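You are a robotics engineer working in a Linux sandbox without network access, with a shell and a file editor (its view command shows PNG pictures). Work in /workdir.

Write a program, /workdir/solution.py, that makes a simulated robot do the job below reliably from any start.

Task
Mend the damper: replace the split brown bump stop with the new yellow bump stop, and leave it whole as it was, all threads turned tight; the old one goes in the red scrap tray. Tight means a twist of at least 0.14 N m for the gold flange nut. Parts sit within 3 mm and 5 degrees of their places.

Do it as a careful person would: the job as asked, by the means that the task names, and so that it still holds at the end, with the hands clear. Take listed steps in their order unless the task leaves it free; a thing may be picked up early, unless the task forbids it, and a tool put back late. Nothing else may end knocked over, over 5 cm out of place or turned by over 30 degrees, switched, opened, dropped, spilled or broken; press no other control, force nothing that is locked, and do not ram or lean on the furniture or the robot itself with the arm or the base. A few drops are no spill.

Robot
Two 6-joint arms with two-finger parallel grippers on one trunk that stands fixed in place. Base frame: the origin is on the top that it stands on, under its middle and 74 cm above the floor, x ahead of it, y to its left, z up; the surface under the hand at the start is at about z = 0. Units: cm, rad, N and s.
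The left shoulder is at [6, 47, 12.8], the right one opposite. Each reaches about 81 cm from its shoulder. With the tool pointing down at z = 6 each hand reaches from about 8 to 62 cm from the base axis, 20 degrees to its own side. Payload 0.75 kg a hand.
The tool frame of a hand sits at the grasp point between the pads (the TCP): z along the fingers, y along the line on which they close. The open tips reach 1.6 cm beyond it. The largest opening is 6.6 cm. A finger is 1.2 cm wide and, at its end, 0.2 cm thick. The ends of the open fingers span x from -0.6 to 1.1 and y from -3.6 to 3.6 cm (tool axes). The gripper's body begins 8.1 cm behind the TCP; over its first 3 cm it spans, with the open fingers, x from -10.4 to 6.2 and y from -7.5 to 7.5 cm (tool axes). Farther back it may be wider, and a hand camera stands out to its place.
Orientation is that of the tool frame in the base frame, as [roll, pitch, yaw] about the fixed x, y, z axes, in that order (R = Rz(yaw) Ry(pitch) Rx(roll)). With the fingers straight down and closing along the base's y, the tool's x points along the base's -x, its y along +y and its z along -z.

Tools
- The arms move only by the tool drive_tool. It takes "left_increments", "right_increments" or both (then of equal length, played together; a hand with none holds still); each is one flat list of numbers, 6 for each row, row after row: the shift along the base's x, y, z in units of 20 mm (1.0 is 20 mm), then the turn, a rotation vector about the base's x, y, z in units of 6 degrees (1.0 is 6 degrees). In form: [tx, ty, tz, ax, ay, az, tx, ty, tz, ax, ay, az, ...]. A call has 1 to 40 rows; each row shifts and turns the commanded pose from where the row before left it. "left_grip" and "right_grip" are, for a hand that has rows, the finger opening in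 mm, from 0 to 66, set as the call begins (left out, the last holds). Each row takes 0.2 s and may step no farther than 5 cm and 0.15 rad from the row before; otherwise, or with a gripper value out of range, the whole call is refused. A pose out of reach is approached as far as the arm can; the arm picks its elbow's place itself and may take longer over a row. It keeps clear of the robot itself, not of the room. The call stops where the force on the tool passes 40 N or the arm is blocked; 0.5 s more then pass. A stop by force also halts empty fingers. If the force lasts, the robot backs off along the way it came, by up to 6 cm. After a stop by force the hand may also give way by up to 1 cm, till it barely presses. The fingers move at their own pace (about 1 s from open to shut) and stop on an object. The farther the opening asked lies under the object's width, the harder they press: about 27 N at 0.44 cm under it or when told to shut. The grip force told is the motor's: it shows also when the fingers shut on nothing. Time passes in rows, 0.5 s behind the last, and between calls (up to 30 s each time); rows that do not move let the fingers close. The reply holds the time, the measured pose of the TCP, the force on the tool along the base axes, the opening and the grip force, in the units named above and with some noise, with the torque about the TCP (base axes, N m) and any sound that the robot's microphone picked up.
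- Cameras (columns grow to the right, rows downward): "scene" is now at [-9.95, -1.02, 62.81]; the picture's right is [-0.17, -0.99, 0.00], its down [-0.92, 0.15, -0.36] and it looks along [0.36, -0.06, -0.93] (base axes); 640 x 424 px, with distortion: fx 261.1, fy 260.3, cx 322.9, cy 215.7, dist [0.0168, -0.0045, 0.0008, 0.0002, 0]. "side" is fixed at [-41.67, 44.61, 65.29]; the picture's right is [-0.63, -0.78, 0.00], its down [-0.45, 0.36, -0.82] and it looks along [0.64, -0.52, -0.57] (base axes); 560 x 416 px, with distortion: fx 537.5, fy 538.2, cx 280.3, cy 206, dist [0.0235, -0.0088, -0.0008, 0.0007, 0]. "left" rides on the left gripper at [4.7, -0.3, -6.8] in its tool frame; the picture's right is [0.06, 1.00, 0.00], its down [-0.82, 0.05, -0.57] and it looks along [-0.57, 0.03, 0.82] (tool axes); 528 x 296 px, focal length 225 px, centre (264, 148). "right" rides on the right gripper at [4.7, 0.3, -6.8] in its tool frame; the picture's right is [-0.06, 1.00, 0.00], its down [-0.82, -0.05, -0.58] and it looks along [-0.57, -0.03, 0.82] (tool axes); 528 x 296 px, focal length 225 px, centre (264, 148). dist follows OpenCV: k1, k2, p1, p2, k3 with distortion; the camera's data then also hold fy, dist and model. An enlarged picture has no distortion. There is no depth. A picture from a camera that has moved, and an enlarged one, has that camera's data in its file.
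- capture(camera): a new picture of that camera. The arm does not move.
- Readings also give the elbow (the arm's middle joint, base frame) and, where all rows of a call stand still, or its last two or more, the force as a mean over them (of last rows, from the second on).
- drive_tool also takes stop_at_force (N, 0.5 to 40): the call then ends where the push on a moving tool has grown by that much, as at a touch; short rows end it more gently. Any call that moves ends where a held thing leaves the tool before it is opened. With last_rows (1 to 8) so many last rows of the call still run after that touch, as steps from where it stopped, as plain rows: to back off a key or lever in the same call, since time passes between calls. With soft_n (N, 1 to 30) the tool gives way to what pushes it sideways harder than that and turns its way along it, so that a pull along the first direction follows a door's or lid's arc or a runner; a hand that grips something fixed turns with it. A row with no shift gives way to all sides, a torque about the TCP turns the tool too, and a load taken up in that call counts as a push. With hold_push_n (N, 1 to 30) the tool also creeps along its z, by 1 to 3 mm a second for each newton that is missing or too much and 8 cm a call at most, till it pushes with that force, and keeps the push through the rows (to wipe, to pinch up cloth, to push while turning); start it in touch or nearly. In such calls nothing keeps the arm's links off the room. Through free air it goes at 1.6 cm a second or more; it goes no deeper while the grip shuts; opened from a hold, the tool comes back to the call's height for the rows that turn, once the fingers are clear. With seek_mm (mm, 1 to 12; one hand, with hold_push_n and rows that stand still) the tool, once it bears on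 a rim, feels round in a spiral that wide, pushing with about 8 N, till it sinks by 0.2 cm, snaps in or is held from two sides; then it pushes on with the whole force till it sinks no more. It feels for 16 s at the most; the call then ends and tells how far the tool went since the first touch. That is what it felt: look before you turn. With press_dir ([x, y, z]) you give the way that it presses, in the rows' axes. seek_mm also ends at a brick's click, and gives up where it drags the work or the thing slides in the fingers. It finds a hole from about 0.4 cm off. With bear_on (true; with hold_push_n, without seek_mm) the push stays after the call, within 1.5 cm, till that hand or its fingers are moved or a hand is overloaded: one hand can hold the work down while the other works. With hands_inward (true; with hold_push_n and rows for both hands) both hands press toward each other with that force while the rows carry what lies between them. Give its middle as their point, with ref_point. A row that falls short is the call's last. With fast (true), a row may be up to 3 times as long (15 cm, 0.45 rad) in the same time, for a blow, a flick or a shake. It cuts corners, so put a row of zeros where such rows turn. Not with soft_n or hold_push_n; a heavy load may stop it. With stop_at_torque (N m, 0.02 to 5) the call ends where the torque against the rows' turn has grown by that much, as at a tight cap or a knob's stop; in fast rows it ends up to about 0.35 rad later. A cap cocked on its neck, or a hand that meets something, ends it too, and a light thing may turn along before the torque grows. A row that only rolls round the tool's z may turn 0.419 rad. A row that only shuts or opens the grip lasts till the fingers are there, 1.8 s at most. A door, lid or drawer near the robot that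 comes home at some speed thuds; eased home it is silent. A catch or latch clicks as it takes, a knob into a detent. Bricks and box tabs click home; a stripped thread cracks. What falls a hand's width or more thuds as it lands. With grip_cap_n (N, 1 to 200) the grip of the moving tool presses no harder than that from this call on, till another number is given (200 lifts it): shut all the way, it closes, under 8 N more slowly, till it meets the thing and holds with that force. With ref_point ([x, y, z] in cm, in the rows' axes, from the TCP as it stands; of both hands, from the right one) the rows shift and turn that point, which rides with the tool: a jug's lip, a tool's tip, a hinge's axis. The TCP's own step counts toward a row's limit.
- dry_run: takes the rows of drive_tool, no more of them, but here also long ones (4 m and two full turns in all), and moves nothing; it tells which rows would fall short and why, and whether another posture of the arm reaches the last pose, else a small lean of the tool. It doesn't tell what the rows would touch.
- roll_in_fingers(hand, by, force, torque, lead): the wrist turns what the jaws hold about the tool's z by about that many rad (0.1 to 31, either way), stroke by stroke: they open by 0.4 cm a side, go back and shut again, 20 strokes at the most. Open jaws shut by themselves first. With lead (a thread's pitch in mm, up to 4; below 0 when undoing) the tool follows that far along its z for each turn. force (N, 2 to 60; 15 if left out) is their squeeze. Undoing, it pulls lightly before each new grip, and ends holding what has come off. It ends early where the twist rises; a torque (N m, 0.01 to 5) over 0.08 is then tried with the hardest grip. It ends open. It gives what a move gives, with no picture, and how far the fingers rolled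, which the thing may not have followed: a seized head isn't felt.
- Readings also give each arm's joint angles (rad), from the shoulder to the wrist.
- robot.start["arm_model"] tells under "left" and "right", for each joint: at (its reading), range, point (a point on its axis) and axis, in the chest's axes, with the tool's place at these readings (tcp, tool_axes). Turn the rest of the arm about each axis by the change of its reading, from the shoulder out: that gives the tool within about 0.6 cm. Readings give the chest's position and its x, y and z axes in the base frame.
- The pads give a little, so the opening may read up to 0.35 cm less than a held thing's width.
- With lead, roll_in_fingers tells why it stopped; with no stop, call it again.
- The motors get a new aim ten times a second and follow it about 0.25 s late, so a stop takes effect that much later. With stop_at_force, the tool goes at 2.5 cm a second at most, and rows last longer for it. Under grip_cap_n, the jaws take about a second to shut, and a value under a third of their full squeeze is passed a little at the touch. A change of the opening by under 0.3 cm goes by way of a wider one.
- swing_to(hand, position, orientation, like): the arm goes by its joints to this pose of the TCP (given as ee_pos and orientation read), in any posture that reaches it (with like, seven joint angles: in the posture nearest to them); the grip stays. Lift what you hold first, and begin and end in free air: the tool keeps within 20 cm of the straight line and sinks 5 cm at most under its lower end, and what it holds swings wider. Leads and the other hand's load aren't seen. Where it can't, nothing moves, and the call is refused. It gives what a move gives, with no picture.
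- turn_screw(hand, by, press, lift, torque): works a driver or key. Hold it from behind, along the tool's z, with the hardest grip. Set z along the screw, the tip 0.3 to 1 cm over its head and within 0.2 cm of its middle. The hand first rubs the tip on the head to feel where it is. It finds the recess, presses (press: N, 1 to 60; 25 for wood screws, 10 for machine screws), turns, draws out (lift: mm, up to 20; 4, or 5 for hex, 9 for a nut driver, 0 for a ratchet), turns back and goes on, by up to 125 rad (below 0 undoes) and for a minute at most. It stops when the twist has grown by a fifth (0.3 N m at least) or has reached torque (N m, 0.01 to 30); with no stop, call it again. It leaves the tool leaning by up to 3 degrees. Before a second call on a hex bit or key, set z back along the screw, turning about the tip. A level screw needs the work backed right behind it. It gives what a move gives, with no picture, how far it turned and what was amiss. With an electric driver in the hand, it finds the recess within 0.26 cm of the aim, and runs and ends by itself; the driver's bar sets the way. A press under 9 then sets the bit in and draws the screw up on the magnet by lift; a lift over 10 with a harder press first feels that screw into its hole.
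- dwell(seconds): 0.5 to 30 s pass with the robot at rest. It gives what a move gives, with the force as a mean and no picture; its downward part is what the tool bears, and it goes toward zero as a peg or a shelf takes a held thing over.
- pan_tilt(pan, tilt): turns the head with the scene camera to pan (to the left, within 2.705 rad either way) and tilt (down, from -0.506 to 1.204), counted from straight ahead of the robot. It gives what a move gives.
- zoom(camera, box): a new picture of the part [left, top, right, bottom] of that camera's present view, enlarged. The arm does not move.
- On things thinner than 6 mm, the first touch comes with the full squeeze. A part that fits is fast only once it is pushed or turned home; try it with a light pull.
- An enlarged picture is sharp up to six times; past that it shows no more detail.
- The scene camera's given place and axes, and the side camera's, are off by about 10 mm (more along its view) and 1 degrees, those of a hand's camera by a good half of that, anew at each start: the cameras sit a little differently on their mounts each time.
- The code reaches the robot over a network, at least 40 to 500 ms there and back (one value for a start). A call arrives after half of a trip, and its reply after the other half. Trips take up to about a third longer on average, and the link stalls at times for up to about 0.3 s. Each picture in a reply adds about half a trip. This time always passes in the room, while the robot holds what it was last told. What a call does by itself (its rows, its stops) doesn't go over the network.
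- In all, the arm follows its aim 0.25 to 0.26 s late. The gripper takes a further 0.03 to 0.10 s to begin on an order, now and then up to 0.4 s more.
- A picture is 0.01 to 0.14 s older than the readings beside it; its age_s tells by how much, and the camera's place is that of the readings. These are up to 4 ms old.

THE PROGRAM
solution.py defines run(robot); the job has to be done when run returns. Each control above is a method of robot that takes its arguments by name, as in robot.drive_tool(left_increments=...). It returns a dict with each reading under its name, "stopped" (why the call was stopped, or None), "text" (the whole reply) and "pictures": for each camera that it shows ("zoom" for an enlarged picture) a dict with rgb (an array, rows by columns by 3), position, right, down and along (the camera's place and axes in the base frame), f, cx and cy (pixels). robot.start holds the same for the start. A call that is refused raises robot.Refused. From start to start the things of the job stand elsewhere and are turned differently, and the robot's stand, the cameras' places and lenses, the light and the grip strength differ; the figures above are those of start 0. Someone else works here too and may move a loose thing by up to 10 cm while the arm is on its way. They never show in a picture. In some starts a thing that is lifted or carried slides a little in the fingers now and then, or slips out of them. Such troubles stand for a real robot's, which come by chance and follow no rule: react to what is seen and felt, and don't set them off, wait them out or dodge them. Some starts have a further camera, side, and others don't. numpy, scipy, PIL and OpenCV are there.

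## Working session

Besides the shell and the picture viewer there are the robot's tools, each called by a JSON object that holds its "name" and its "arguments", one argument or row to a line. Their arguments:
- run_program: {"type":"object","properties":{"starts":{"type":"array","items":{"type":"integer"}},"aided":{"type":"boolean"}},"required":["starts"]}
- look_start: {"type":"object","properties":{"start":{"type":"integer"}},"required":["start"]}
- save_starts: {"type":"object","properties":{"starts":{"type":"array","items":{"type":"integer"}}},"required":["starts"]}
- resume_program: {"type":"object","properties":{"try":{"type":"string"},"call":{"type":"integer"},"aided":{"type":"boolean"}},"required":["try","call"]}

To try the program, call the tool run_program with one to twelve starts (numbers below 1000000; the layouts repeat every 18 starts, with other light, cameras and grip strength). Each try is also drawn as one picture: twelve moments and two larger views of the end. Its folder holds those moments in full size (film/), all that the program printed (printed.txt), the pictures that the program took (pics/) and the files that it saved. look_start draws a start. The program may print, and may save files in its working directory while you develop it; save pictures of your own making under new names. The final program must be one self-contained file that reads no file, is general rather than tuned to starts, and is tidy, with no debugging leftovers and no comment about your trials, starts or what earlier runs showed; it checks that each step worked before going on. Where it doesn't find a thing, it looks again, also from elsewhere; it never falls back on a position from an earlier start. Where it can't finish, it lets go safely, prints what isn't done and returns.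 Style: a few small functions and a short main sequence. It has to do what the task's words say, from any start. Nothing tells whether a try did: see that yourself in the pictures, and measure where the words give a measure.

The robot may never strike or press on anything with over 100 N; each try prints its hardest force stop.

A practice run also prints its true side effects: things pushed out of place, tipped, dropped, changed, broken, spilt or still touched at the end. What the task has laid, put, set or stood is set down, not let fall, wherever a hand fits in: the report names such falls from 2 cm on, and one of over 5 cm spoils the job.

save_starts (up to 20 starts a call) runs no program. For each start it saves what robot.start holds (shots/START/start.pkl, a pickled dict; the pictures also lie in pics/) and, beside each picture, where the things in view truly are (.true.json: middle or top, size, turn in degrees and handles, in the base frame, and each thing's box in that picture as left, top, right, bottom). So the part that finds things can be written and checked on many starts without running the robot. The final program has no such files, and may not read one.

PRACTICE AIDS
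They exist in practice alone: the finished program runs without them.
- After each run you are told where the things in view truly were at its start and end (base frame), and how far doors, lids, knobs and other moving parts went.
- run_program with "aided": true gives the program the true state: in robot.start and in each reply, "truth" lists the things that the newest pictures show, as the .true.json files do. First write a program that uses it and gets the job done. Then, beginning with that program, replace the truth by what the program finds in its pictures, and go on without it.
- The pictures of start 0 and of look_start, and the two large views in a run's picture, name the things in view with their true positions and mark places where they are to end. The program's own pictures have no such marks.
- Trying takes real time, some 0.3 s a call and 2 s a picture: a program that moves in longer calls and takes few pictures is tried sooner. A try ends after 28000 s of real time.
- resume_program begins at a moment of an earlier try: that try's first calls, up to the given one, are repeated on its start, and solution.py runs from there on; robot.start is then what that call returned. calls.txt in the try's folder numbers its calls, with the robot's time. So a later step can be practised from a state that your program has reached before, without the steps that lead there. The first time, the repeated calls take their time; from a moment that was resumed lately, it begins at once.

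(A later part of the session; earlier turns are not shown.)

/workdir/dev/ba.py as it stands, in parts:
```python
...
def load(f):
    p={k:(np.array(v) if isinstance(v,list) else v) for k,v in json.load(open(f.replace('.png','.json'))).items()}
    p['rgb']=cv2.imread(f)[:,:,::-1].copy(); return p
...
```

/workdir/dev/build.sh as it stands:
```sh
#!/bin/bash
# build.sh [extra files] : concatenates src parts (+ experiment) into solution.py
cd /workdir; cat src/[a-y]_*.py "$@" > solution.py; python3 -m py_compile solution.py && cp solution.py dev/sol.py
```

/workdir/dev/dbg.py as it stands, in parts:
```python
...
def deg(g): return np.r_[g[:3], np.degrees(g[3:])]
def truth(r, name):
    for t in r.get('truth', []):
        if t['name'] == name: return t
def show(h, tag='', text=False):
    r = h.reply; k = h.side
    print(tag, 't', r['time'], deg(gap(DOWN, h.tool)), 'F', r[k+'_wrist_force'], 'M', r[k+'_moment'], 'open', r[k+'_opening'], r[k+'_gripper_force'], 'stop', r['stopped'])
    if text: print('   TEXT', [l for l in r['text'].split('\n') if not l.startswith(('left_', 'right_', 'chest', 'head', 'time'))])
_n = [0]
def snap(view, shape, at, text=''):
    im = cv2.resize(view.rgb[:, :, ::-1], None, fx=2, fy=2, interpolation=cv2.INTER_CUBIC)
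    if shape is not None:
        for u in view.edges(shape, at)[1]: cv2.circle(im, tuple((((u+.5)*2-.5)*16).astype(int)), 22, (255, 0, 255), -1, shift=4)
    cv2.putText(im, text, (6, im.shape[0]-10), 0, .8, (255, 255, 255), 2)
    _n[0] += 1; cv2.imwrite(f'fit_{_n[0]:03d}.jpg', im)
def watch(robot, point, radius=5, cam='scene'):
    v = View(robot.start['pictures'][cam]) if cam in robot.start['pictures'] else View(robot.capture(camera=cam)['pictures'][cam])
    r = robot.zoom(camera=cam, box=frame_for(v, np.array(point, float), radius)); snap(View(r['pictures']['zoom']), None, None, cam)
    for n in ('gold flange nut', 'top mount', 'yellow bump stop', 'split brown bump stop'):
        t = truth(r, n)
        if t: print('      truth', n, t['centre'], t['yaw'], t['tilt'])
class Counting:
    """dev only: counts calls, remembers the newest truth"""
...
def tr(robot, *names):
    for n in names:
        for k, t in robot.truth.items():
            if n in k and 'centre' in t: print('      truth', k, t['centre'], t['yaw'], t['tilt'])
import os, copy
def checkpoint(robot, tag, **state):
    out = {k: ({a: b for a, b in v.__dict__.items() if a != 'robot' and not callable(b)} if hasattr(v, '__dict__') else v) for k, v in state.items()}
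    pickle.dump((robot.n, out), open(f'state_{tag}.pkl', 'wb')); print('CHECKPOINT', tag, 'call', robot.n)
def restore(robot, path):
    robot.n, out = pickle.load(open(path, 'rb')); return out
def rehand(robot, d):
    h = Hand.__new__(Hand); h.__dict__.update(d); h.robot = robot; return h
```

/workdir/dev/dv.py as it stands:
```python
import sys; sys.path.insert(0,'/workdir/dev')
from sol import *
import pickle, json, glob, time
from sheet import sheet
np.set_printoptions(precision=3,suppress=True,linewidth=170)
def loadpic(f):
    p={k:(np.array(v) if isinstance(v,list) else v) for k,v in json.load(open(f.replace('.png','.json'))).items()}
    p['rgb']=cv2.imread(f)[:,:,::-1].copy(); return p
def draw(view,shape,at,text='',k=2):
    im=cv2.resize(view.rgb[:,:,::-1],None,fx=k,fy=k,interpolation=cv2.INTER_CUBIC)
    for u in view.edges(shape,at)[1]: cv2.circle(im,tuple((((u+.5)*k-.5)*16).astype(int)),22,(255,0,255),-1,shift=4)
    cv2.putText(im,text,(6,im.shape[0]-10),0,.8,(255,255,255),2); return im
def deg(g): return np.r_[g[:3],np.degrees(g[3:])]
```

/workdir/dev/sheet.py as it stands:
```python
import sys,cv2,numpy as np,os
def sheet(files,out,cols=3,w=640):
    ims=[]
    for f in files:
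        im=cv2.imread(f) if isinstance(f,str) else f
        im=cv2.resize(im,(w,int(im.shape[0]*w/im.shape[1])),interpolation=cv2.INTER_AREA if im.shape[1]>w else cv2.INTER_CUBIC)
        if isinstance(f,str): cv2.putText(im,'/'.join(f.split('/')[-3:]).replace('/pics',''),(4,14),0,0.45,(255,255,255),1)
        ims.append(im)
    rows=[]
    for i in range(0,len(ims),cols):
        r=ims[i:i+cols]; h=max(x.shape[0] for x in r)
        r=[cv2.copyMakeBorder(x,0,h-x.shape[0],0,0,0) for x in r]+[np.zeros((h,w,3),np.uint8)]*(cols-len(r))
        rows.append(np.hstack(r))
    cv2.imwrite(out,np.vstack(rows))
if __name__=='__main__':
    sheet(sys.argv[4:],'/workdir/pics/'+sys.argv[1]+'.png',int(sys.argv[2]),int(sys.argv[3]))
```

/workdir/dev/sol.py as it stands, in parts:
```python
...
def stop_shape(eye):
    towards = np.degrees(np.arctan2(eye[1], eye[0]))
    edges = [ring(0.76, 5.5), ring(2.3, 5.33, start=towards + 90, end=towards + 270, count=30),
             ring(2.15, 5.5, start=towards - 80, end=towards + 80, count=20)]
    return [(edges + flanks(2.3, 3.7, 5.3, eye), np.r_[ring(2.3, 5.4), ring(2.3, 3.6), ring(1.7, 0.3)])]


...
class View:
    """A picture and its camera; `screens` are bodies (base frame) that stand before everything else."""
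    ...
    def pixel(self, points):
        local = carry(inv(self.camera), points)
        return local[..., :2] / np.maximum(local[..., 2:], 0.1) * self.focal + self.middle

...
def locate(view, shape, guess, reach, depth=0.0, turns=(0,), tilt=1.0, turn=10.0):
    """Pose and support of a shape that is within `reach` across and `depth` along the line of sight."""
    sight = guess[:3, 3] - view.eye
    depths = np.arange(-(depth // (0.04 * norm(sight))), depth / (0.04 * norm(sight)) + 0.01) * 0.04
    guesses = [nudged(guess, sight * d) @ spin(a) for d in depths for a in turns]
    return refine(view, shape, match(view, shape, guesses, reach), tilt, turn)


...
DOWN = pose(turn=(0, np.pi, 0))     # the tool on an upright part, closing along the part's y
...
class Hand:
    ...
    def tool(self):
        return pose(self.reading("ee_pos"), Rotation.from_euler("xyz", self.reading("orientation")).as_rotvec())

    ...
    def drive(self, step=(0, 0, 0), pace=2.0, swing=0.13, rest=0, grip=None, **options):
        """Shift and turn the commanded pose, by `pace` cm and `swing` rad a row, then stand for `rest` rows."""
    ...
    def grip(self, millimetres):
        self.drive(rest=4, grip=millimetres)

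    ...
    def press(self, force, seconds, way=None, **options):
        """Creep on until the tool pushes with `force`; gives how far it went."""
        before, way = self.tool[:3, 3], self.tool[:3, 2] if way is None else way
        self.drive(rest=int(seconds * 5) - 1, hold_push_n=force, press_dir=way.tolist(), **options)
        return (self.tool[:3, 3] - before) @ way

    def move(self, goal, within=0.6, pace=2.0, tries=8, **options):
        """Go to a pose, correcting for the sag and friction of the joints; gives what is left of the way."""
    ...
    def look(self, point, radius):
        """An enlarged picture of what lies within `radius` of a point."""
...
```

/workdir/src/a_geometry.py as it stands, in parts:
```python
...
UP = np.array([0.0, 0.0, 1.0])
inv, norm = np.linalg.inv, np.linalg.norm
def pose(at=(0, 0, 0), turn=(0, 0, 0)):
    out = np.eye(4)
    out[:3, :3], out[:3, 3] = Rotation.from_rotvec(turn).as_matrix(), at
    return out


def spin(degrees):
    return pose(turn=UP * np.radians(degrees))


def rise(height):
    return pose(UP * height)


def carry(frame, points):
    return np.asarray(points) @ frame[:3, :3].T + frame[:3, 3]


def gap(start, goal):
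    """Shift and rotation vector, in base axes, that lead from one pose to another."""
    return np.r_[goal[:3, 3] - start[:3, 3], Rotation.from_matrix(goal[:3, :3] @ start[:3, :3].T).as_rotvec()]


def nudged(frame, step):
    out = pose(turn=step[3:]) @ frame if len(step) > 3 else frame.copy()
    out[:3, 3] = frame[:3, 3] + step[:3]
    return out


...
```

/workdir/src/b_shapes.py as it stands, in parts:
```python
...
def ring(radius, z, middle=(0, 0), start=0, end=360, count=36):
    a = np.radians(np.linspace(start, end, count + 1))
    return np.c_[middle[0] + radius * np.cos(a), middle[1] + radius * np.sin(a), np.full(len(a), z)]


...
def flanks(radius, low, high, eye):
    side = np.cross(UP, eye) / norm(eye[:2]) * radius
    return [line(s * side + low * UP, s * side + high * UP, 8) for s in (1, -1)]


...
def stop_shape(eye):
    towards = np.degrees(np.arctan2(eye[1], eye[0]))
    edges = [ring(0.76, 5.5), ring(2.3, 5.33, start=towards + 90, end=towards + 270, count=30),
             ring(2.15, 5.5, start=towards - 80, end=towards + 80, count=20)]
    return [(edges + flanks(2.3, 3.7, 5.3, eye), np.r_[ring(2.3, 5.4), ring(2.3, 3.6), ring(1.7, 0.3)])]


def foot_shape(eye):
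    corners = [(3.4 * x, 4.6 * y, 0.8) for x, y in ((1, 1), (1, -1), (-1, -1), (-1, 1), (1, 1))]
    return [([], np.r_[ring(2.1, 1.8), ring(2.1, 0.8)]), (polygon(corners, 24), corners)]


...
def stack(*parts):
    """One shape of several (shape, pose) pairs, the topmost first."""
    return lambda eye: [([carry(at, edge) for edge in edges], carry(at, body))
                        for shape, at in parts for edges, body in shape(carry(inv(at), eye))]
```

View /workdir/pics/a.png

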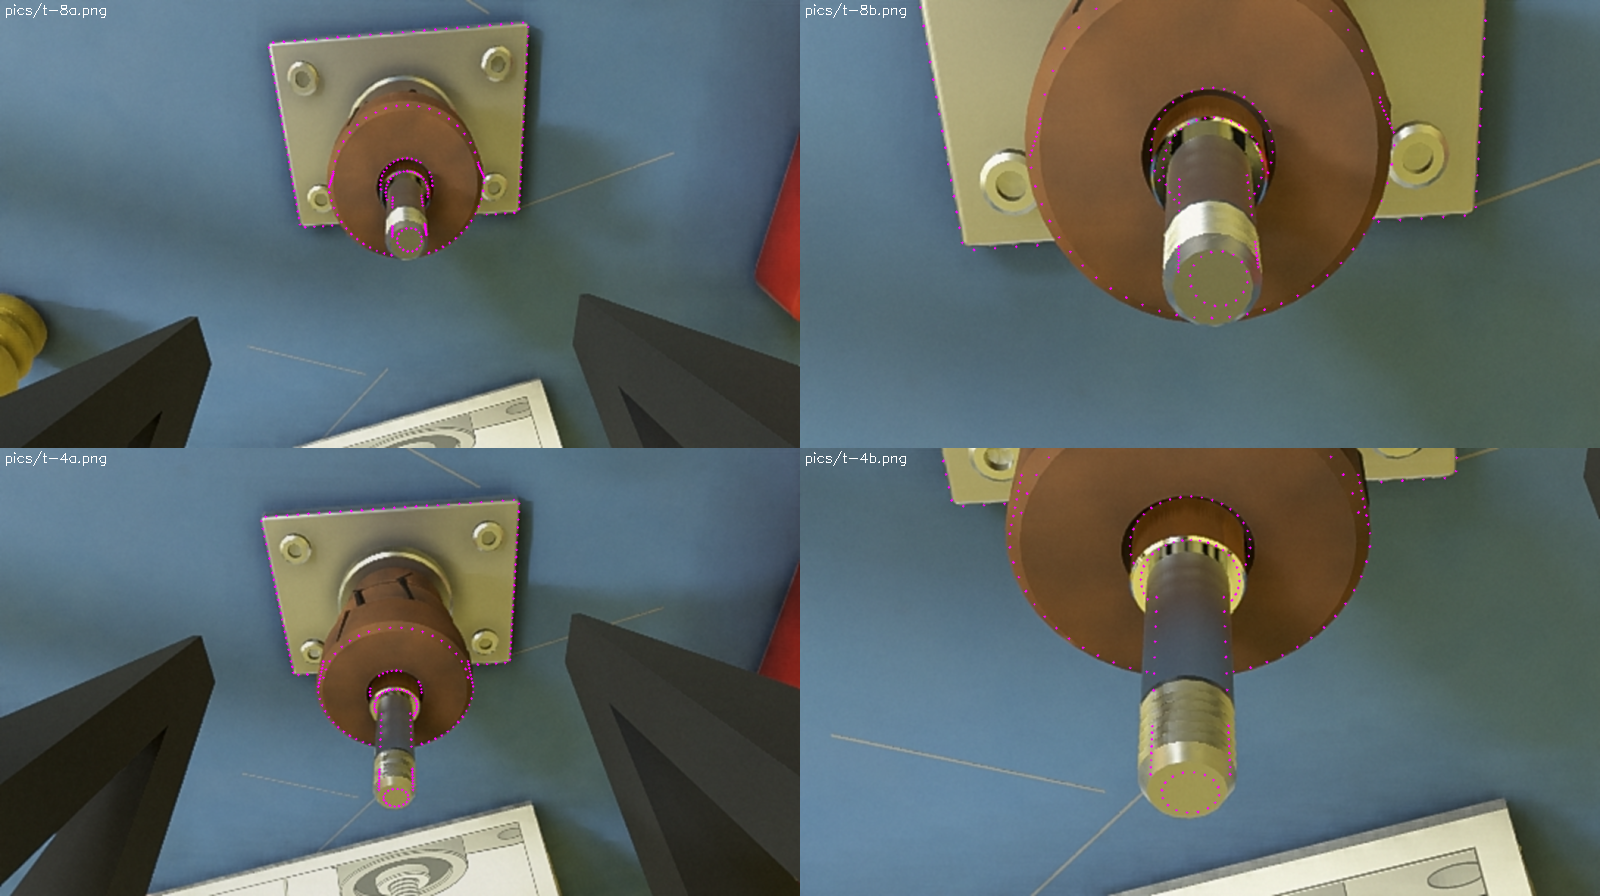

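```bash
cd /workdir && python3 - <<'E'
s=open('src/b_shapes.py').read()
s=s.replace("edges = [ring(0.76, 5.5)","edges = [ring(0.79, 5.5)")
s=s.replace('''def foot_shape(eye):''','''def rod_shape(low):
    """What shows of the rod above the height `low`."""
    def shape(eye):
        layers = [([ring(0.38, 11.5, count=16)] + flanks(0.5, max(low, 8.0), 11.3, eye),
                   np.r_[ring(0.5, 11.4), ring(0.5, max(low, 8.0))])]
        if low < 8:
            layers.append((flanks(0.7, low, 8.0, eye), np.r_[ring(0.7, 8.0), ring(0.7, low)]))
        return layers
    return shape


def foot_shape(eye):''')
open('src/b_shapes.py','w').write(s)
E
cat > dev/e8.py <<'E'
def rel(R, at):
    m = inv(at) @ R.tool
    return np.r_[m[:3, 3], np.degrees(m[:2, 2])]
def run(robot):
    robot = Counting(robot); st = restore(robot, '/workdir/runs/010_start0/state_old.pkl')
    R, L = rehand(robot, st['R']), rehand(robot, st['L']); base = st['base']
    I = np.eye(4)
    full = stack((rod_shape(7.3), I), (stop_shape, rise(1.8)), (foot_shape, I))
    yaw = np.degrees(np.arctan2(base[1, 3] - 47, base[0, 3] - 6))
    G = spin(yaw) @ pose(turn=(0, -np.radians(20), 0)) @ DOWN
    b = pose(base[:3, 3])
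    for h, reach in ((16, 3), (12, 1.5), (9, 1), (6.9, .7)):
        L.move(b @ rise(h) @ G, .3, pace=2 if h > 15 else 1); show(L, 'at')
        v = L.look(carry(b, [0, 0, 6]), 7); b2, s = locate(v, full, b, reach, reach / 2, turns=(-5, 0, 5) if h > 15 else (0,), tilt=6 if h > 15 else 2, turn=6); print(h, s, deg(gap(b, b2))); b = b2; snap(v, full, b)
    L.move(b @ rise(6.9) @ G, .1, pace=1)
    L.grip(0); show(L, 'grip')
    checkpoint(robot, 'pull', R=R, L=L, base=base, b=b, G=G, nut=st['nut'], mount=st['mount'])
    for j in range(6):
        L.drive(b[:3, 2] * 2.1, pace=.5); show(L, ' lift'); watch(robot, base[:3, 3] + [0, 0, 8], 8); tr(robot, 'brown')
    guess = L.tool @ inv(G) @ rise(-5.1)
    v = L.look(L.tool[:3, 3] - UP * 1, 5); n, s = locate(v, stop_shape, guess, .6, .6, tilt=3); snap(v, stop_shape, n); print('held', deg(gap(guess, n)), s)
    spot = b.copy(); spot[:2, 3] = 19.5, 24
    L.move(spot @ rise(19) @ G, 1); snap(L.look(spot[:3, 3], 20), None, None); L.move(spot @ rise(8.5) @ G, .5); show(L, 'over')
    checkpoint(robot, 'tray', R=R, L=L, base=base, b=b, G=G, nut=st['nut'], mount=st['mount'])
    for j in range(5):
        print('pressed', L.press(4, 2, -UP)); show(L, 'pressed', True); watch(robot, spot[:3, 3], 8); tr(robot, 'brown')
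    L.grip(66); L.drive(UP * 8); watch(robot, spot[:3, 3], 8); tr(robot, 'brown')
    checkpoint(robot, 'new', R=R, L=L, base=base, b=b, G=G, nut=st['nut'], mount=st['mount'])
E
python3 - <<'E'
s=open('/workdir/dev/dbg.py').read()
s=s.replace("""    for n in ('gold flange nut', 'top mount', 'yellow bump stop', 'split brown bump stop'):
        t = truth(r, n)
        if t: print('      truth', n, t['centre'], t['yaw'], t['tilt'])
""","")
s=s.replace("""    v = View(robot.start['pictures'][cam]) if cam in robot.start['pictures'] else View(robot.capture(camera=cam)['pictures'][cam])
""","""    if cam not in _cams: _cams[cam] = View(robot.start['pictures'][cam]) if cam in robot.start.get('pictures', {}) else View(robot.capture(camera=cam)['pictures'][cam])
    v = _cams[cam]
""").replace("_n = [0]","_n = [0]; _cams = {}")
s=s.replace("print('      truth', k, t['centre'], t['yaw'], t['tilt'])","print('      truth', n, t['centre'], t['yaw'], t['tilt'])")
open('/workdir/dev/dbg.py','w').write(s)
E
dev/build.sh dev/dbg.py dev/e8.py; tail -3 runs/010_start0/calls.txt
```

```text
141 197.0 s drive_tool
142 197.1 s zoom
143 197.2 s zoom
```

{"name": "resume_program", "arguments": {
  "try": "runs/010_start0",
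  "call": 143,
  "aided": true
}}

```text
start 0: the program ran to its end; ended at 252 s after 50 calls; force stops 0; side effects: none; picture: runs/011_start0/film.png
truly, at the start (base frame, cm): yellow bump stop middle [25.5, -19.5, 2.8], turned -28.0 degrees; top mount middle [18.0, 0.0, 9.2], turned -90.0 degrees; gold flange nut middle [18.0, 0.0, 10.9], turned -90.0 degrees; split brown bump stop middle [18.0, 0.0, 4.6], turned -90.0 degrees; scrap top [19.5, 24.0, 0.4], turned -90.0 degrees; leaflet middle [45.5, -11.2, 13.3], turned -74.0 degrees; red scrap tray middle [19.5, 24.0, 1.8], turned -90.0 degrees
truly, at the end (base frame, cm): yellow bump stop middle [25.5, -19.5, 2.8], turned -28.0 degrees; top mount middle [18.8, -30.4, 1.2], turned -89.0 degrees; gold flange nut middle [11.8, -27.4, 0.6], turned -90.0 degrees; split brown bump stop middle [19.8, 24.6, 3.2], turned -91.0 degrees; scrap top [19.5, 23.9, 0.4], turned -90.0 degrees; red scrap tray middle [19.5, 23.9, 1.8], turned -90.0 degrees; leaflet middle [45.5, -11.2, 13.3], turned -74.0 degrees; carton of spacers middle [50.5, 52.0, 2.1], turned -83.0 degrees
uth brown [18.0, 0.0, 5.6] -90.0 0
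 lift t 220.3 [ 17.51  -0.09  10.46 -15.91 -17.77 -72.46] F [1.2, -3.2, -5.0] M [-0.12, -0.06, 0.03] open 4.37 26.6 stop None
      truth brown [18.0, 0.0, 6.3] -90.0 0
 lift t 222.0 [ 17.47  -0.07  12.48 -16.06 -17.74 -72.53] F [-0.7, -4.2, -4.8] M [-0.27, -0.05, 0.01] open 4.37 26.4 stop None
      truth brown [18.0, 0.0, 8.4] -90.0 0
 lift t 223.8 [ 17.43  -0.08  14.59 -16.16 -17.67 -72.55] F [0.0, -5.1, -6.4] M [-0.36, -0.05, 0.0] open 4.37 26.6 stop None
      truth brown [18.0, 0.1, 10.5] -90.0 0
 lift t 225.6 [ 17.56   0.08  16.87 -16.11 -17.54 -72.46] F [-0.3, -2.5, -4.3] M [-0.14, 0.01, -0.05] open 4.37 26.1 stop None
      truth brown [18.2, 0.2, 12.7] -89.0 0
 lift t 227.4 [ 17.88   0.26  19.02 -16.11 -17.61 -72.29] F [0.8, -0.7, -2.5] M [-0.06, 0.04, 0.01] open 4.37 26.7 stop None
      truth brown [18.6, 0.4, 14.9] -89.0 0
held [ 0.   -0.67 -1.31 -1.27  0.31 -1.33] 0.8354430379746836
over t 233.9 [ 19.67  24.58   8.86 -16.37 -18.78 -71.86] F [1.0, -0.5, 1.3] M [0.06, 0.0, -0.02] open 4.37 26.1 stop None
CHECKPOINT tray call 180
pressed 1.4799999999999995
pressed t 236.6 [ 19.7   24.51   7.38 -16.49 -18.92 -71.9 ] F [0.2, 2.9, 6.7] M [0.24, 0.03, -0.01] open 4.37 26.4 stop None
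   TEXT ["left joints allow a turn about the tool's z of: [2.443, -3.665]"]
      truth brown [19.8, 24.7, 3.2] -91.0 2
pressed 0.0
pressed t 239.3 [ 19.7   24.51   7.38 -16.57 -19.02 -71.95] F [0.9, -0.5, 6.2] M [0.12, -0.05, -0.04] open 4.37 26.2 stop None
   TEXT ["left joints allow a turn about the tool's z of: [2.443, -3.665]"]
      truth brown [19.8, 24.7, 3.2] -91.0 2
pressed 0.0
pressed t 242.2 [ 19.7   24.51   7.38 -16.57 -19.02 -71.95] F [0.8, -0.7, 6.2] M [0.11, -0.05, 0.0] open 4.37 26.6 stop None
   TEXT ["left joints allow a turn about the tool's z of: [2.443, -3.665]"]
      truth brown [19.8, 24.7, 3.2] -91.0 2
pressed -0.009999999999999787
pressed t 244.9 [ 19.7   24.51   7.39 -16.57 -19.02 -71.95] F [0.7, -1.0, 3.0] M [-0.05, -0.13, -0.01] open 4.37 26.6 stop None
   TEXT ["left joints allow a turn about the tool's z of: [2.443, -3.665]"]
      truth brown [19.8, 24.7, 3.2] -91.0 2
pressed 0.009999999999999787
pressed t 247.7 [ 19.7   24.51   7.38 -16.57 -19.02 -71.95] F [-0.5, 0.0, 5.4] M [0.06, -0.04, 0.0] open 4.37 26.3 stop None
   TEXT ["left joints allow a turn about the tool's z of: [2.443, -3.665]"]
      truth brown [19.8, 24.7, 3.2] -91.0 2
      truth brown [19.8, 24.6, 3.2] -91.0 0
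CHECKPOINT new call 193
```

```bash
cd /workdir && head -14 runs/011_start0/printed.txt; cd runs/011_start0; python3 ../../dev/sheet.py a 3 600 fit_001.jpg fit_003.jpg fit_004.jpg fit_005.jpg fit_006.jpg fit_010.jpg fit_011.jpg fit_012.jpg fit_018.jpg; ls . ../../pics/a.png -la | tail -3
```

```text
at t 201.9 [ 17.66   0.24  15.78 -13.26 -16.81 -75.21] F [-1.5, 4.1, -1.0] M [-0.08, 0.02, 0.01] open 6.61 0.0 stop None
16 0.911504424778761 [-0.99 -1.23  0.98 -2.47  2.18  2.1 ]
at t 204.5 [ 16.98  -0.34  12.77 -16.74 -16.92 -72.18] F [0.2, -0.7, 2.1] M [0.09, -0.02, 0.02] open 6.61 0.0 stop None
12 0.8852459016393442 [ 0.26  0.09 -0.07 -0.36 -0.25  1.12]
at t 206.2 [ 17.18  -0.24   9.79 -16.51 -17.3  -71.12] F [-0.2, -0.4, 1.6] M [0.08, 0.06, -0.01] open 6.61 0.1 stop None
9 0.8473282442748091 [ 0.26  0.03 -0.17 -0.52 -0.38 -0.04]
at t 207.8 [ 17.42  -0.25   7.25 -16.48 -18.3  -71.19] F [0.2, -0.4, 1.2] M [0.07, 0.07, 0.04] open 6.61 0.1 stop None
6.9 0.5912408759124088 [ 0.25  0.   -0.15 -0.24 -0.31 -0.47]
grip t 216.7 [ 17.68  -0.21   7.24 -16.34 -18.43 -72.18] F [0.0, 1.2, -0.5] M [-0.03, 0.0, 0.03] open 4.37 26.5 stop None
CHECKPOINT pull call 162
 lift t 218.3 [ 17.58  -0.26   8.23 -15.96 -17.88 -72.34] F [1.4, -7.7, -7.4] M [-0.4, -0.06, 0.04] open 4.37 27.4 stop None
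      truth brown [18.0, 0.0, 5.6] -90.0 0
 lift t 220.3 [ 17.51  -0.09  10.46 -15.91 -17.77 -72.46] F [1.2, -3.2, -5.0] M [-0.12, -0.06, 0.03] open 4.37 26.6 stop None
      truth brown [18.0, 0.0, 6.3] -90.0 0
-rw-r--r--  1 agent agent  946347 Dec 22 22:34 state_new.pkl
-rw-r--r--  1 agent agent  946388 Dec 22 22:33 state_pull.pkl
-rw-r--r--  1 agent agent  946474 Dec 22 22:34 state_tray.pkl
```

View /workdir/pics/a.png

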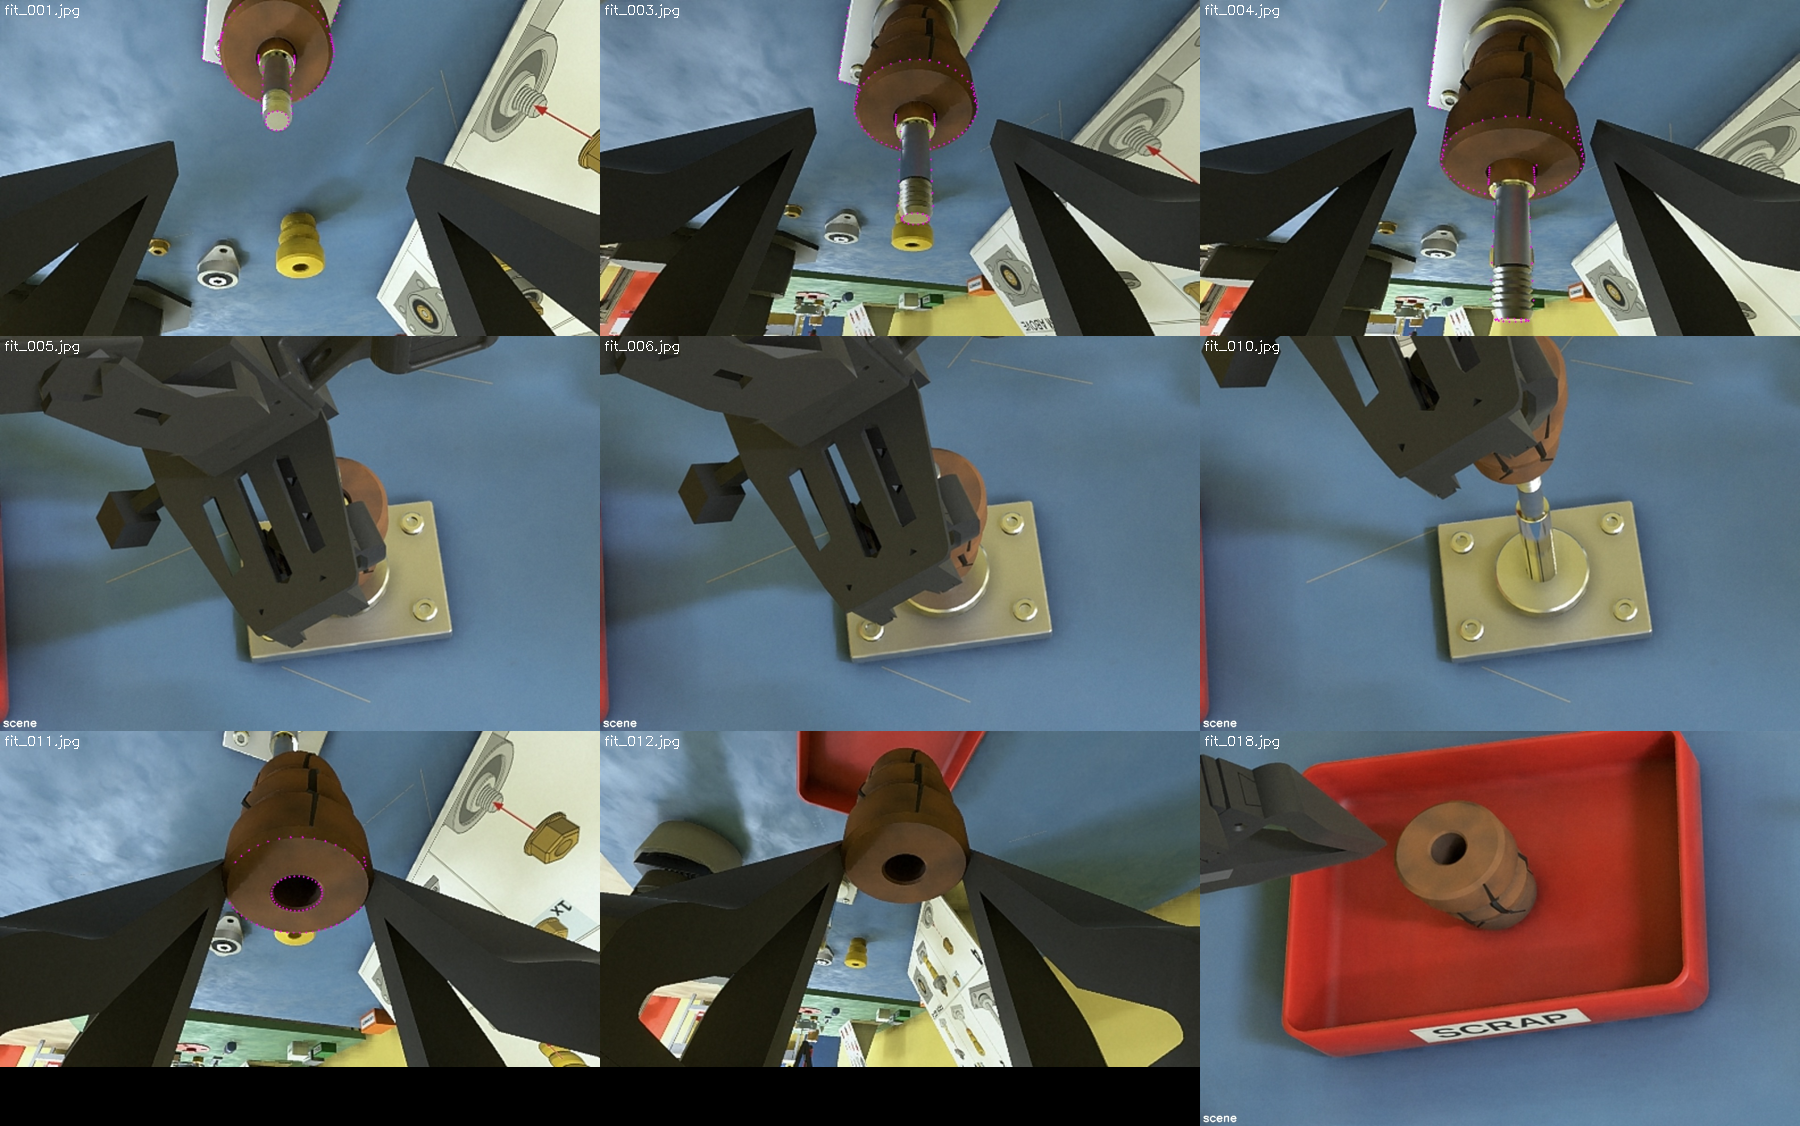

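```bash
cd /workdir && sed -n '1,3p;158,166p' runs/011_start0/calls.txt; wc -l runs/011_start0/calls.txt
cat > dev/e9.py <<'E'
def run(robot):
    robot = Counting(robot); st = restore(robot, '/workdir/runs/011_start0/state_pull.pkl')
    R, L = rehand(robot, st['R']), rehand(robot, st['L']); b, G = st['b'], st['G']
    for j in range(6):
        L.drive(b[:3, 2] * 2.1, pace=.5, soft_n=2); show(L, ' lift', j == 0); watch(robot, b[:3, 3] + [0, 0, 8], 8); tr(robot, 'brown')
E
dev/build.sh dev/dbg.py dev/e9.py
```

```text
1 2.6 s drive_tool
2 2.7 s zoom
3 3.0 s zoom
158 212.2 s drive_tool
159 213.0 s drive_tool
160 213.8 s drive_tool
161 214.6 s drive_tool
162 216.7 s drive_tool
163 218.3 s drive_tool
164 218.4 s capture
165 218.6 s zoom
166 220.3 s drive_tool
193 runs/011_start0/calls.txt
```

{"name": "resume_program", "arguments": {
  "try": "runs/011_start0",
  "call": 162,
  "aided": true
}}

```text
start 0: the program ran to its end; ended at 228 s after 13 calls; force stops 0; side effects: dp old is still touched; picture: runs/012_start0/film.png
truly, at the start (base frame, cm): yellow bump stop middle [25.5, -19.5, 2.8], turned -28.0 degrees; top mount middle [18.0, 0.0, 9.2], turned -90.0 degrees; gold flange nut middle [18.0, 0.0, 10.9], turned -90.0 degrees; split brown bump stop middle [18.0, 0.0, 4.6], turned -90.0 degrees; scrap top [19.5, 24.0, 0.4], turned -90.0 degrees; leaflet middle [45.5, -11.2, 13.3], turned -74.0 degrees; red scrap tray middle [19.5, 24.0, 1.8], turned -90.0 degrees
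truly, at the end (base frame, cm): yellow bump stop middle [25.5, -19.5, 2.8], turned -28.0 degrees; top mount middle [18.8, -30.4, 1.2], turned -89.0 degrees; gold flange nut middle [11.8, -27.4, 0.6], turned -90.0 degrees; split brown bump stop middle [18.5, 0.4, 16.4], turned -89.0 degrees; scrap top [19.5, 24.0, 0.4], turned -90.0 degrees; red scrap tray middle [19.5, 24.0, 1.8], turned -90.0 degrees; leaflet middle [45.5, -11.2, 13.3], turned -74.0 degrees
 lift t 218.3 [ 17.59  -0.25   8.37 -15.94 -17.89 -72.23] F [1.4, -5.4, -7.6] M [-0.34, -0.04, 0.03] open 4.37 26.8 stop None
   TEXT ["left joints allow a turn about the tool's z of: [2.967, -2.967]"]
      truth brown [18.0, 0.0, 5.7] -90.0 1
 lift t 220.3 [ 17.54  -0.2   10.35 -16.35 -18.13 -72.5 ] F [1.3, -7.5, -7.6] M [-0.27, -0.11, 0.0] open 4.37 26.8 stop None
      truth brown [18.0, 0.0, 7.7] -90.0 0
 lift t 222.1 [ 17.48  -0.22  12.34 -16.32 -18.   -72.52] F [-0.3, -8.1, -6.9] M [-0.39, -0.11, 0.02] open 4.37 27.1 stop None
      truth brown [18.0, 0.1, 9.7] -90.0 0
 lift t 223.8 [ 17.53   0.02  14.75 -16.64 -18.07 -72.44] F [-0.7, -1.2, -3.9] M [-0.16, 0.0, -0.01] open 4.37 27.0 stop None
      truth brown [18.1, 0.3, 12.1] -89.0 1
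 lift t 225.8 [ 17.76   0.16  16.96 -16.74 -18.14 -72.05] F [0.3, 0.7, -2.5] M [-0.1, 0.04, 0.01] open 4.37 26.4 stop None
      truth brown [18.4, 0.4, 14.4] -89.0 1
 lift t 227.5 [ 17.83   0.21  19.05 -16.69 -18.03 -72.17] F [-0.1, -0.7, -1.8] M [-0.1, 0.02, 0.02] open 4.37 27.1 stop None
      truth brown [18.5, 0.4, 16.4] -89.0 1
```

```bash
cd /workdir
cat > dev/e10.py <<'E'
def rel(R, at):
    m = inv(at) @ R.tool
    return np.r_[m[:3, 3], np.degrees(m[:2, 2])]
def run(robot):
    robot = Counting(robot); st = restore(robot, '/workdir/runs/011_start0/state_new.pkl')
    R, L = rehand(robot, st['R']), rehand(robot, st['L']); base = st['base']; I = np.eye(4)
    L.move(pose([22, 30, 26]) @ DOWN, 2)
    y = base.copy(); y[:2, 3] = 25.5, -19.5
    for h, reach in ((14, 3), (10, 1.5), (7, 1), (4.3, .6)):
        R.move(y @ rise(h) @ DOWN, .3, pace=1.5)
        v = R.look(carry(y, [0, 0, 3]), 4.5); y2, s = locate(v, stop_shape, y, reach, reach / 2, tilt=1, turn=.1); print(h, round(s, 2), deg(gap(y, y2))); y = y2; snap(v, stop_shape, y)
        if h == 7:
            R.move(y @ pose([-5, 0, h]) @ DOWN, .3, pace=1.5); snap(R.look(carry(y, [0, 0, 3]), 4.5), stop_shape, y)
    R.move(y @ rise(4.3) @ DOWN, .15, pace=1)
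    R.grip(0); show(R, 'grip')
    R.move(y @ rise(18) @ DOWN, .8)
    guess = R.tool @ inv(DOWN) @ rise(-4.3)
    v = R.look(carry(guess, [0, 0, 3]), 4.5); n, s = locate(v, stop_shape, guess, .6, .6, tilt=2, turn=.1); snap(v, stop_shape, n); print('held', deg(gap(guess, n)), s); tr(robot, 'yellow')
    held = inv(R.tool) @ n
    bare = stack((rod_shape(1.8), I), (foot_shape, I))
    def sight(tilt):
        v = R.look(carry(base, [0, 0, 6]), 7); v.screens += [carry(R.tool @ held, body) for _, body in stop_shape(np.ones(3))]
        b, s = locate(v, bare, base, 1, .5, tilt=tilt, turn=3); snap(v, bare, b); print(round(s, 2), deg(gap(base, b)), 'part', deg(gap(b, R.tool @ held))); return b
    R.move(base @ pose([3, 0, 14]) @ inv(held), .4); base = sight(2)
    R.move(base @ pose([3, 0, 12.2]) @ inv(held), .2, pace=1); base = sight(2)
    for k in range(2):
        R.move(base @ pose([0, 0, 12.2]) @ inv(held), .08, pace=1); base = sight(.3); tr(robot, 'yellow')
    checkpoint(robot, 'ins', R=R, L=L, base=base, held=held, nut=st['nut'], mount=st['mount'])
    for j in range(3):
        print('pressed', R.press(6, 4, -UP, seek_mm=4)); show(R, 'pressed', True); base = sight(.3); tr(robot, 'yellow')
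E
dev/build.sh dev/dbg.py dev/e10.py
```

```text
(no output)
```

{"name": "resume_program", "arguments": {
  "try": "runs/011_start0",
  "call": 193,
  "aided": true
}}

```text
start 0: the program ran to its end; ended at 324 s after 38 calls; force stops 0; side effects: dp stop is still touched; picture: runs/013_start0/film.png
truly, at the start (base frame, cm): yellow bump stop middle [25.5, -19.5, 2.8], turned -28.0 degrees; top mount middle [18.0, 0.0, 9.2], turned -90.0 degrees; gold flange nut middle [18.0, 0.0, 10.9], turned -90.0 degrees; split brown bump stop middle [18.0, 0.0, 4.6], turned -90.0 degrees; scrap top [19.5, 24.0, 0.4], turned -90.0 degrees; leaflet middle [45.5, -11.2, 13.3], turned -74.0 degrees; red scrap tray middle [19.5, 24.0, 1.8], turned -90.0 degrees
truly, at the end (base frame, cm): yellow bump stop middle [18.0, 0.0, 4.6], turned -28.0 degrees; top mount middle [18.8, -30.4, 1.2], turned -89.0 degrees; gold flange nut middle [11.8, -27.4, 0.6], turned -90.0 degrees; split brown bump stop middle [19.8, 24.8, 3.2], turned -91.0 degrees; scrap top [19.6, 23.9, 0.4], turned -90.0 degrees; red scrap tray middle [19.6, 23.9, 1.8], turned -90.0 degrees; leaflet middle [45.5, -11.2, 13.3], turned -74.0 degrees; carton of spacers middle [50.5, 52.0, 2.1], turned -83.0 degrees
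14 0.62 [-0.57  0.52  0.69  0.07  0.04  0.  ]
10 0.64 [-0.09 -0.07 -0.1  -0.03 -0.04  0.  ]
7 0.66 [ 0.05 -0.09 -0.11 -0.02 -0.09 -0.  ]
4.3 0.61 [ 0.37 -0.17 -0.35  0.06 -0.1  -0.  ]
grip t 269.6 [ 25.41 -19.17   4.32   1.19   0.26  -2.79] F [-1.8, -1.0, 2.8] M [0.02, 0.03, -0.04] open 4.48 27.1 stop None
held [ 0.06  0.01 -0.08  0.69 -0.52 -0.01] 0.6805555555555556
      truth yellow [25.4, -19.7, 15.5] -28.0 1
0.93 [-0.08  0.3   0.03 -0.01 -0.03  0.31] part [ 3.4  -0.61 13.99 -0.21 -0.37 -0.42]
0.94 [-0.02 -0.02 -0.04 -0.05  0.09  0.03] part [ 3.11 -0.27 12.52  0.27 -0.02 -0.4 ]
0.97 [ 0.01 -0.17 -0.06 -0.01  0.01 -0.12] part [ 0.05 -0.02 12.29 -0.01 -0.08  0.24]
      truth yellow [17.9, 0.2, 15.0] -28.0 1
1.0 [-0.01 -0.01  0.   -0.02  0.01  0.  ] part [ 0.19 -0.18 12.2  -0.12  0.04  0.01]
      truth yellow [18.0, 0.0, 14.9] -28.0 1
CHECKPOINT ins call 225
pressed 6.559999999999999
pressed t 295.9 [17.78  0.18  9.77  1.83  0.75 -3.03] F [-0.3, 2.0, 1.1] M [-0.09, -0.01, 0.03] open 4.48 28.0 stop None
   TEXT ["right joints allow a turn about the tool's z of: [1.571, -4.363]"]
1.0 [ 0.12 -0.14  0.02 -0.    0.   -0.26] part [ 0.1  -0.04  5.62  1.77 -0.35 -0.04]
      truth yellow [18.0, -0.1, 8.3] -28.0 2
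pressed 3.7699999999999996
pressed t 306.7 [17.84  0.24  6.    0.63  0.96 -3.19] F [0.5, 1.3, 5.9] M [-0.3, 0.1, 0.02] open 4.48 26.8 stop stopped in row 20 (right hand): it sank and bears again, or is held from two sides; the commanded pose is now the measured one
   TEXT ["right joints allow a turn about the tool's z of: [1.571, -4.363]", 'the right tool went since the first touch: [0.03, 0.08, -2.92]', 'stopped in row 20 (right hand): it sank and bears again, or is held from two sides; the commanded pose is now the measured one']
1.0 [ 0.08 -0.05 -0.01 -0.02  0.01 -0.13] part [ 0.06 -0.02  1.86  0.6  -0.13 -0.06]
      truth yellow [18.0, 0.0, 4.6] -28.0 0
pressed 0.09999999999999964
pressed t 323.8 [17.85  0.11  5.9   4.82  0.77 -3.45] F [-0.7, 4.1, 1.2] M [0.02, -0.08, 0.01] open 4.48 26.9 stop None
   TEXT ["right joints allow a turn about the tool's z of: [1.571, -4.363]", 'the right tool went since the first touch: [-0.01, -0.11, -0.15]']
1.0 [-0.   -0.03  0.04  0.    0.01 -0.04] part [ 0.1   0.2   1.74  4.76 -0.44 -0.33]
      truth yellow [18.0, 0.0, 4.6] -28.0 1
```

```bash
cd /workdir/runs/013_start0; python3 ../../dev/sheet.py a 3 600 fit_00[1-9].jpg; ls pics | grep png | tail -14
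```

```text
229_zoom.png
234_zoom.png
237_zoom.png
239_zoom.png
242_zoom.png
245_zoom.png
250_zoom.png
253_zoom.png
255_zoom.png
260_zoom.png
263_zoom.png
266_zoom.png
268_zoom.png
271_zoom.png
```

View /workdir/pics/a.png

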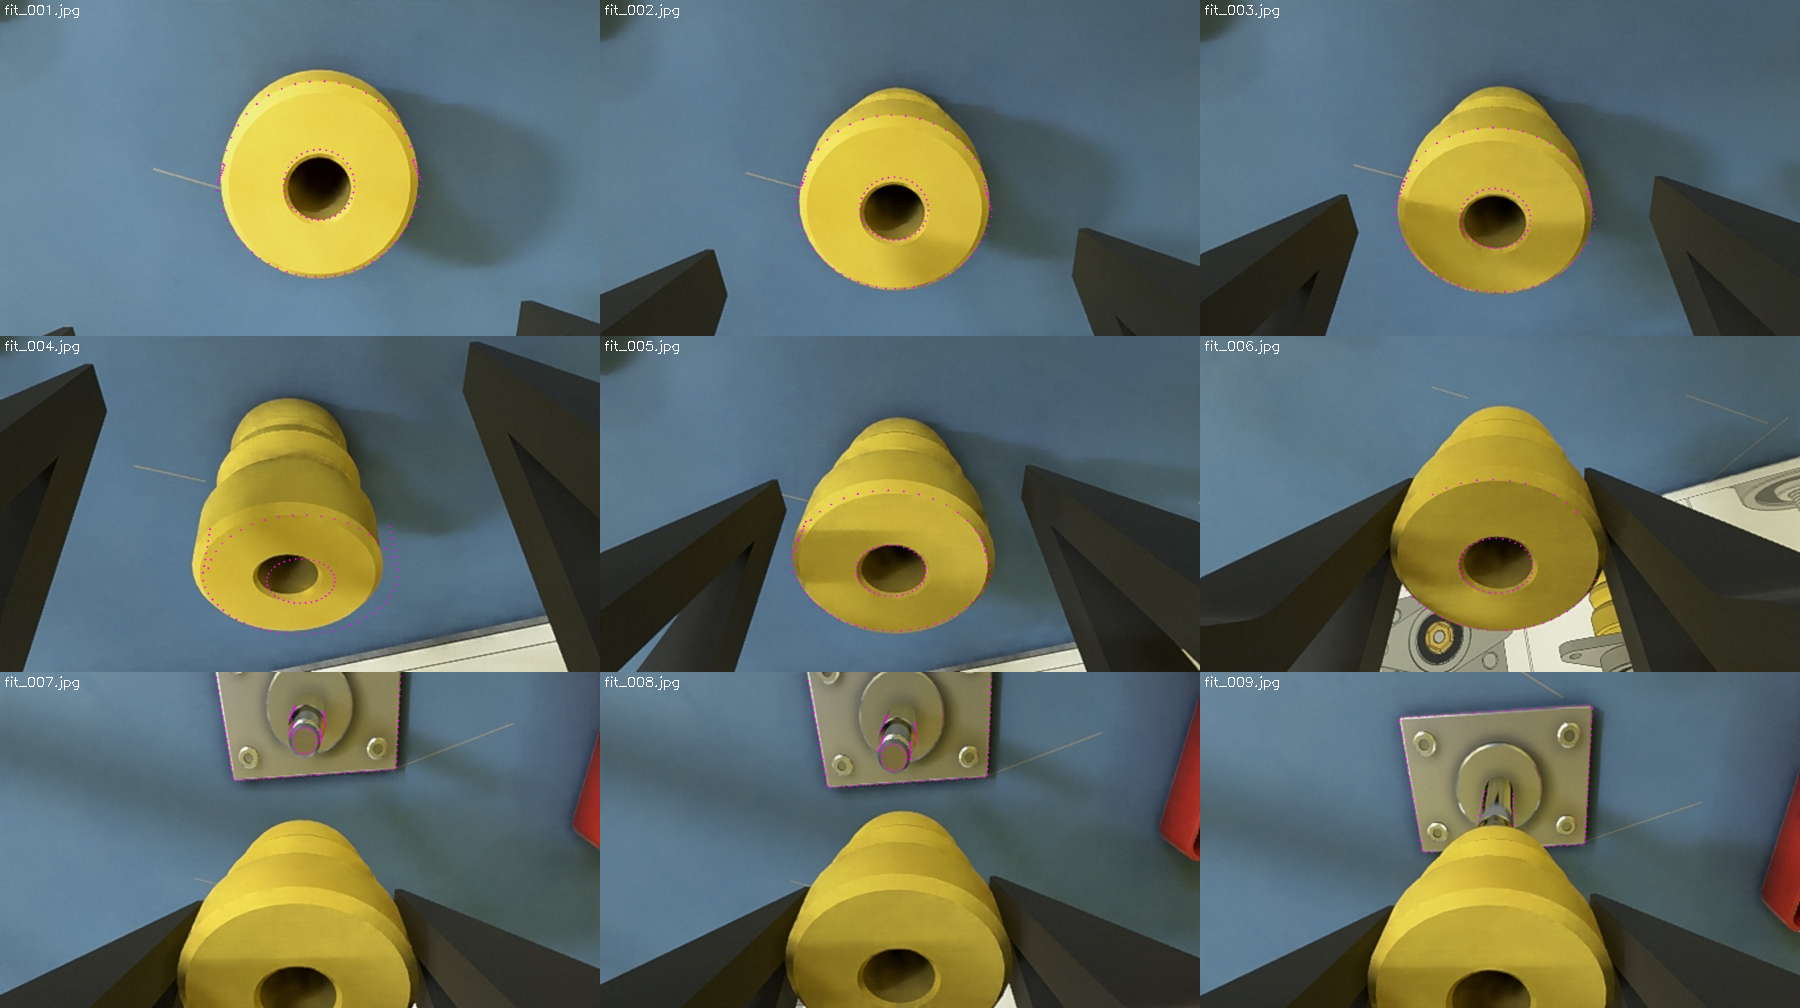

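```bash
cd /workdir && cat > dev/t3.py <<'E'
from dv import *
from scipy.ndimage import distance_transform_edt as edt, map_coordinates
n,st=pickle.load(open('runs/013_start0/state_ins.pkl','rb'))
C=st['R']['correction']; base=st['base']
fs=[f'runs/013_start0/pics/{i}_zoom.png' for i in (229,234,237,239,242)]
vs=[View(loadpic(f),C) for f in fs]
y=base.copy(); y[:3,3]=25.1,-19.2,0
cs=[];ps=[];bores=[]
for v in vs:
    f=cv2.GaussianBlur(v.rgb.astype(np.float32),(0,0),.7); k=(f[...,0]-f[...,2])
    up=4; k=cv2.resize(k,None,fx=up,fy=up,interpolation=cv2.INTER_CUBIC)
    m=(k>35).astype(np.uint8); c=max(cv2.findContours(m,cv2.RETR_EXTERNAL,cv2.CHAIN_APPROX_NONE)[0],key=len)[::6,0]
    cs.append((c+.5)/up-.5); ps.append(locate(v,stop_shape,y,1.5,1,tilt=.1,turn=.1)[0])
def lobes(p):
    return [[(p[0],5.5),(2.3,p[1]),(2.3,p[2]),(p[3],p[4])],[(p[5],p[6]),(p[7],p[8]),(p[7],p[9]),(p[10],p[11])],[(p[12],p[13]),(p[14],p[15]),(p[14],p[16]),(p[17],0)]]
p0=np.array([2.1,5.3,3.6,1.8,3.2, 1.7,3.1,2.0,2.6,2.1,1.5,1.7, 1.4,1.6,1.7,1.1,.5,1.4])
def res(x):
    out=[]
    for i,(v,c) in enumerate(zip(vs,cs)):
        at=nudged(ps[i],np.r_[x[20+3*i:23+3*i],x[18:20],0]); d=[]
        for l in lobes(x):
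            h=cv2.convexHull(v.pixel(carry(at,np.vstack([ring(r,z,count=72) for r,z in l]))).astype(np.float32))
            d.append([cv2.pointPolygonTest(h,(float(a),float(b)),True) for a,b in c])
        out.append(np.max(d,axis=0))
    return np.r_[np.concatenate(out),(x[:18]-p0)*3]
r=least_squares(res,np.r_[p0,np.zeros(17)],loss='soft_l1',f_scale=.5,diff_step=None,x_scale=.1,jac=lambda x:np.array([(res(x+e*.004)-res(x-e*.004))/.008 for e in np.eye(len(x))]).T,max_nfev=25)
x=r.x; print(np.round(lobes(x),2).tolist(),np.degrees(x[18:20]),x[20:].reshape(-1,3),np.median(abs(r.fun)))
ims=[]
for i,v in enumerate(vs):
    at=nudged(ps[i],np.r_[x[20+3*i:23+3*i],x[18:20],0]); print(at[:3,3])
    cv2.imwrite(f'pics/t{i}.png',draw(v,lambda e:[([ring(r,z,count=60) for r,z in l[1:3]]+([ring(.75,5.4),ring(l[0][0],5.5)] if k==0 else []),np.vstack([ring(r,z) for r,z in l])) for k,l in enumerate(lobes(x))],at))
E
python3 dev/t3.py; python3 dev/sheet.py a 2 900 pics/t0.png pics/t2.png pics/t3.png pics/t4.png
```

```text
[[[1.84, 5.5], [2.3, 8.17], [2.3, 5.96], [0.77, 3.92]], [[0.56, 2.32], [0.37, 1.84], [0.37, 2.15], [1.51, 1.04]], [[0.06, 0.62], [7.66, -8.01], [7.66, -10.83], [1.88, 0.0]]] [ -9.263 -55.686] [[-10.57   42.644   6.776]
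 [  7.038  -0.868  -5.643]
 [  4.855   2.736  -3.56 ]
 [  3.389  -0.621 -11.192]
 [ 11.175  -1.142  -9.962]] 11.682825969146734
[14.53  23.444  6.776]
[ 31.963 -19.862  -5.134]
[ 30.105 -16.404  -3.761]
[ 28.71  -19.865 -11.387]
[ 36.234 -20.652  -9.971]
```

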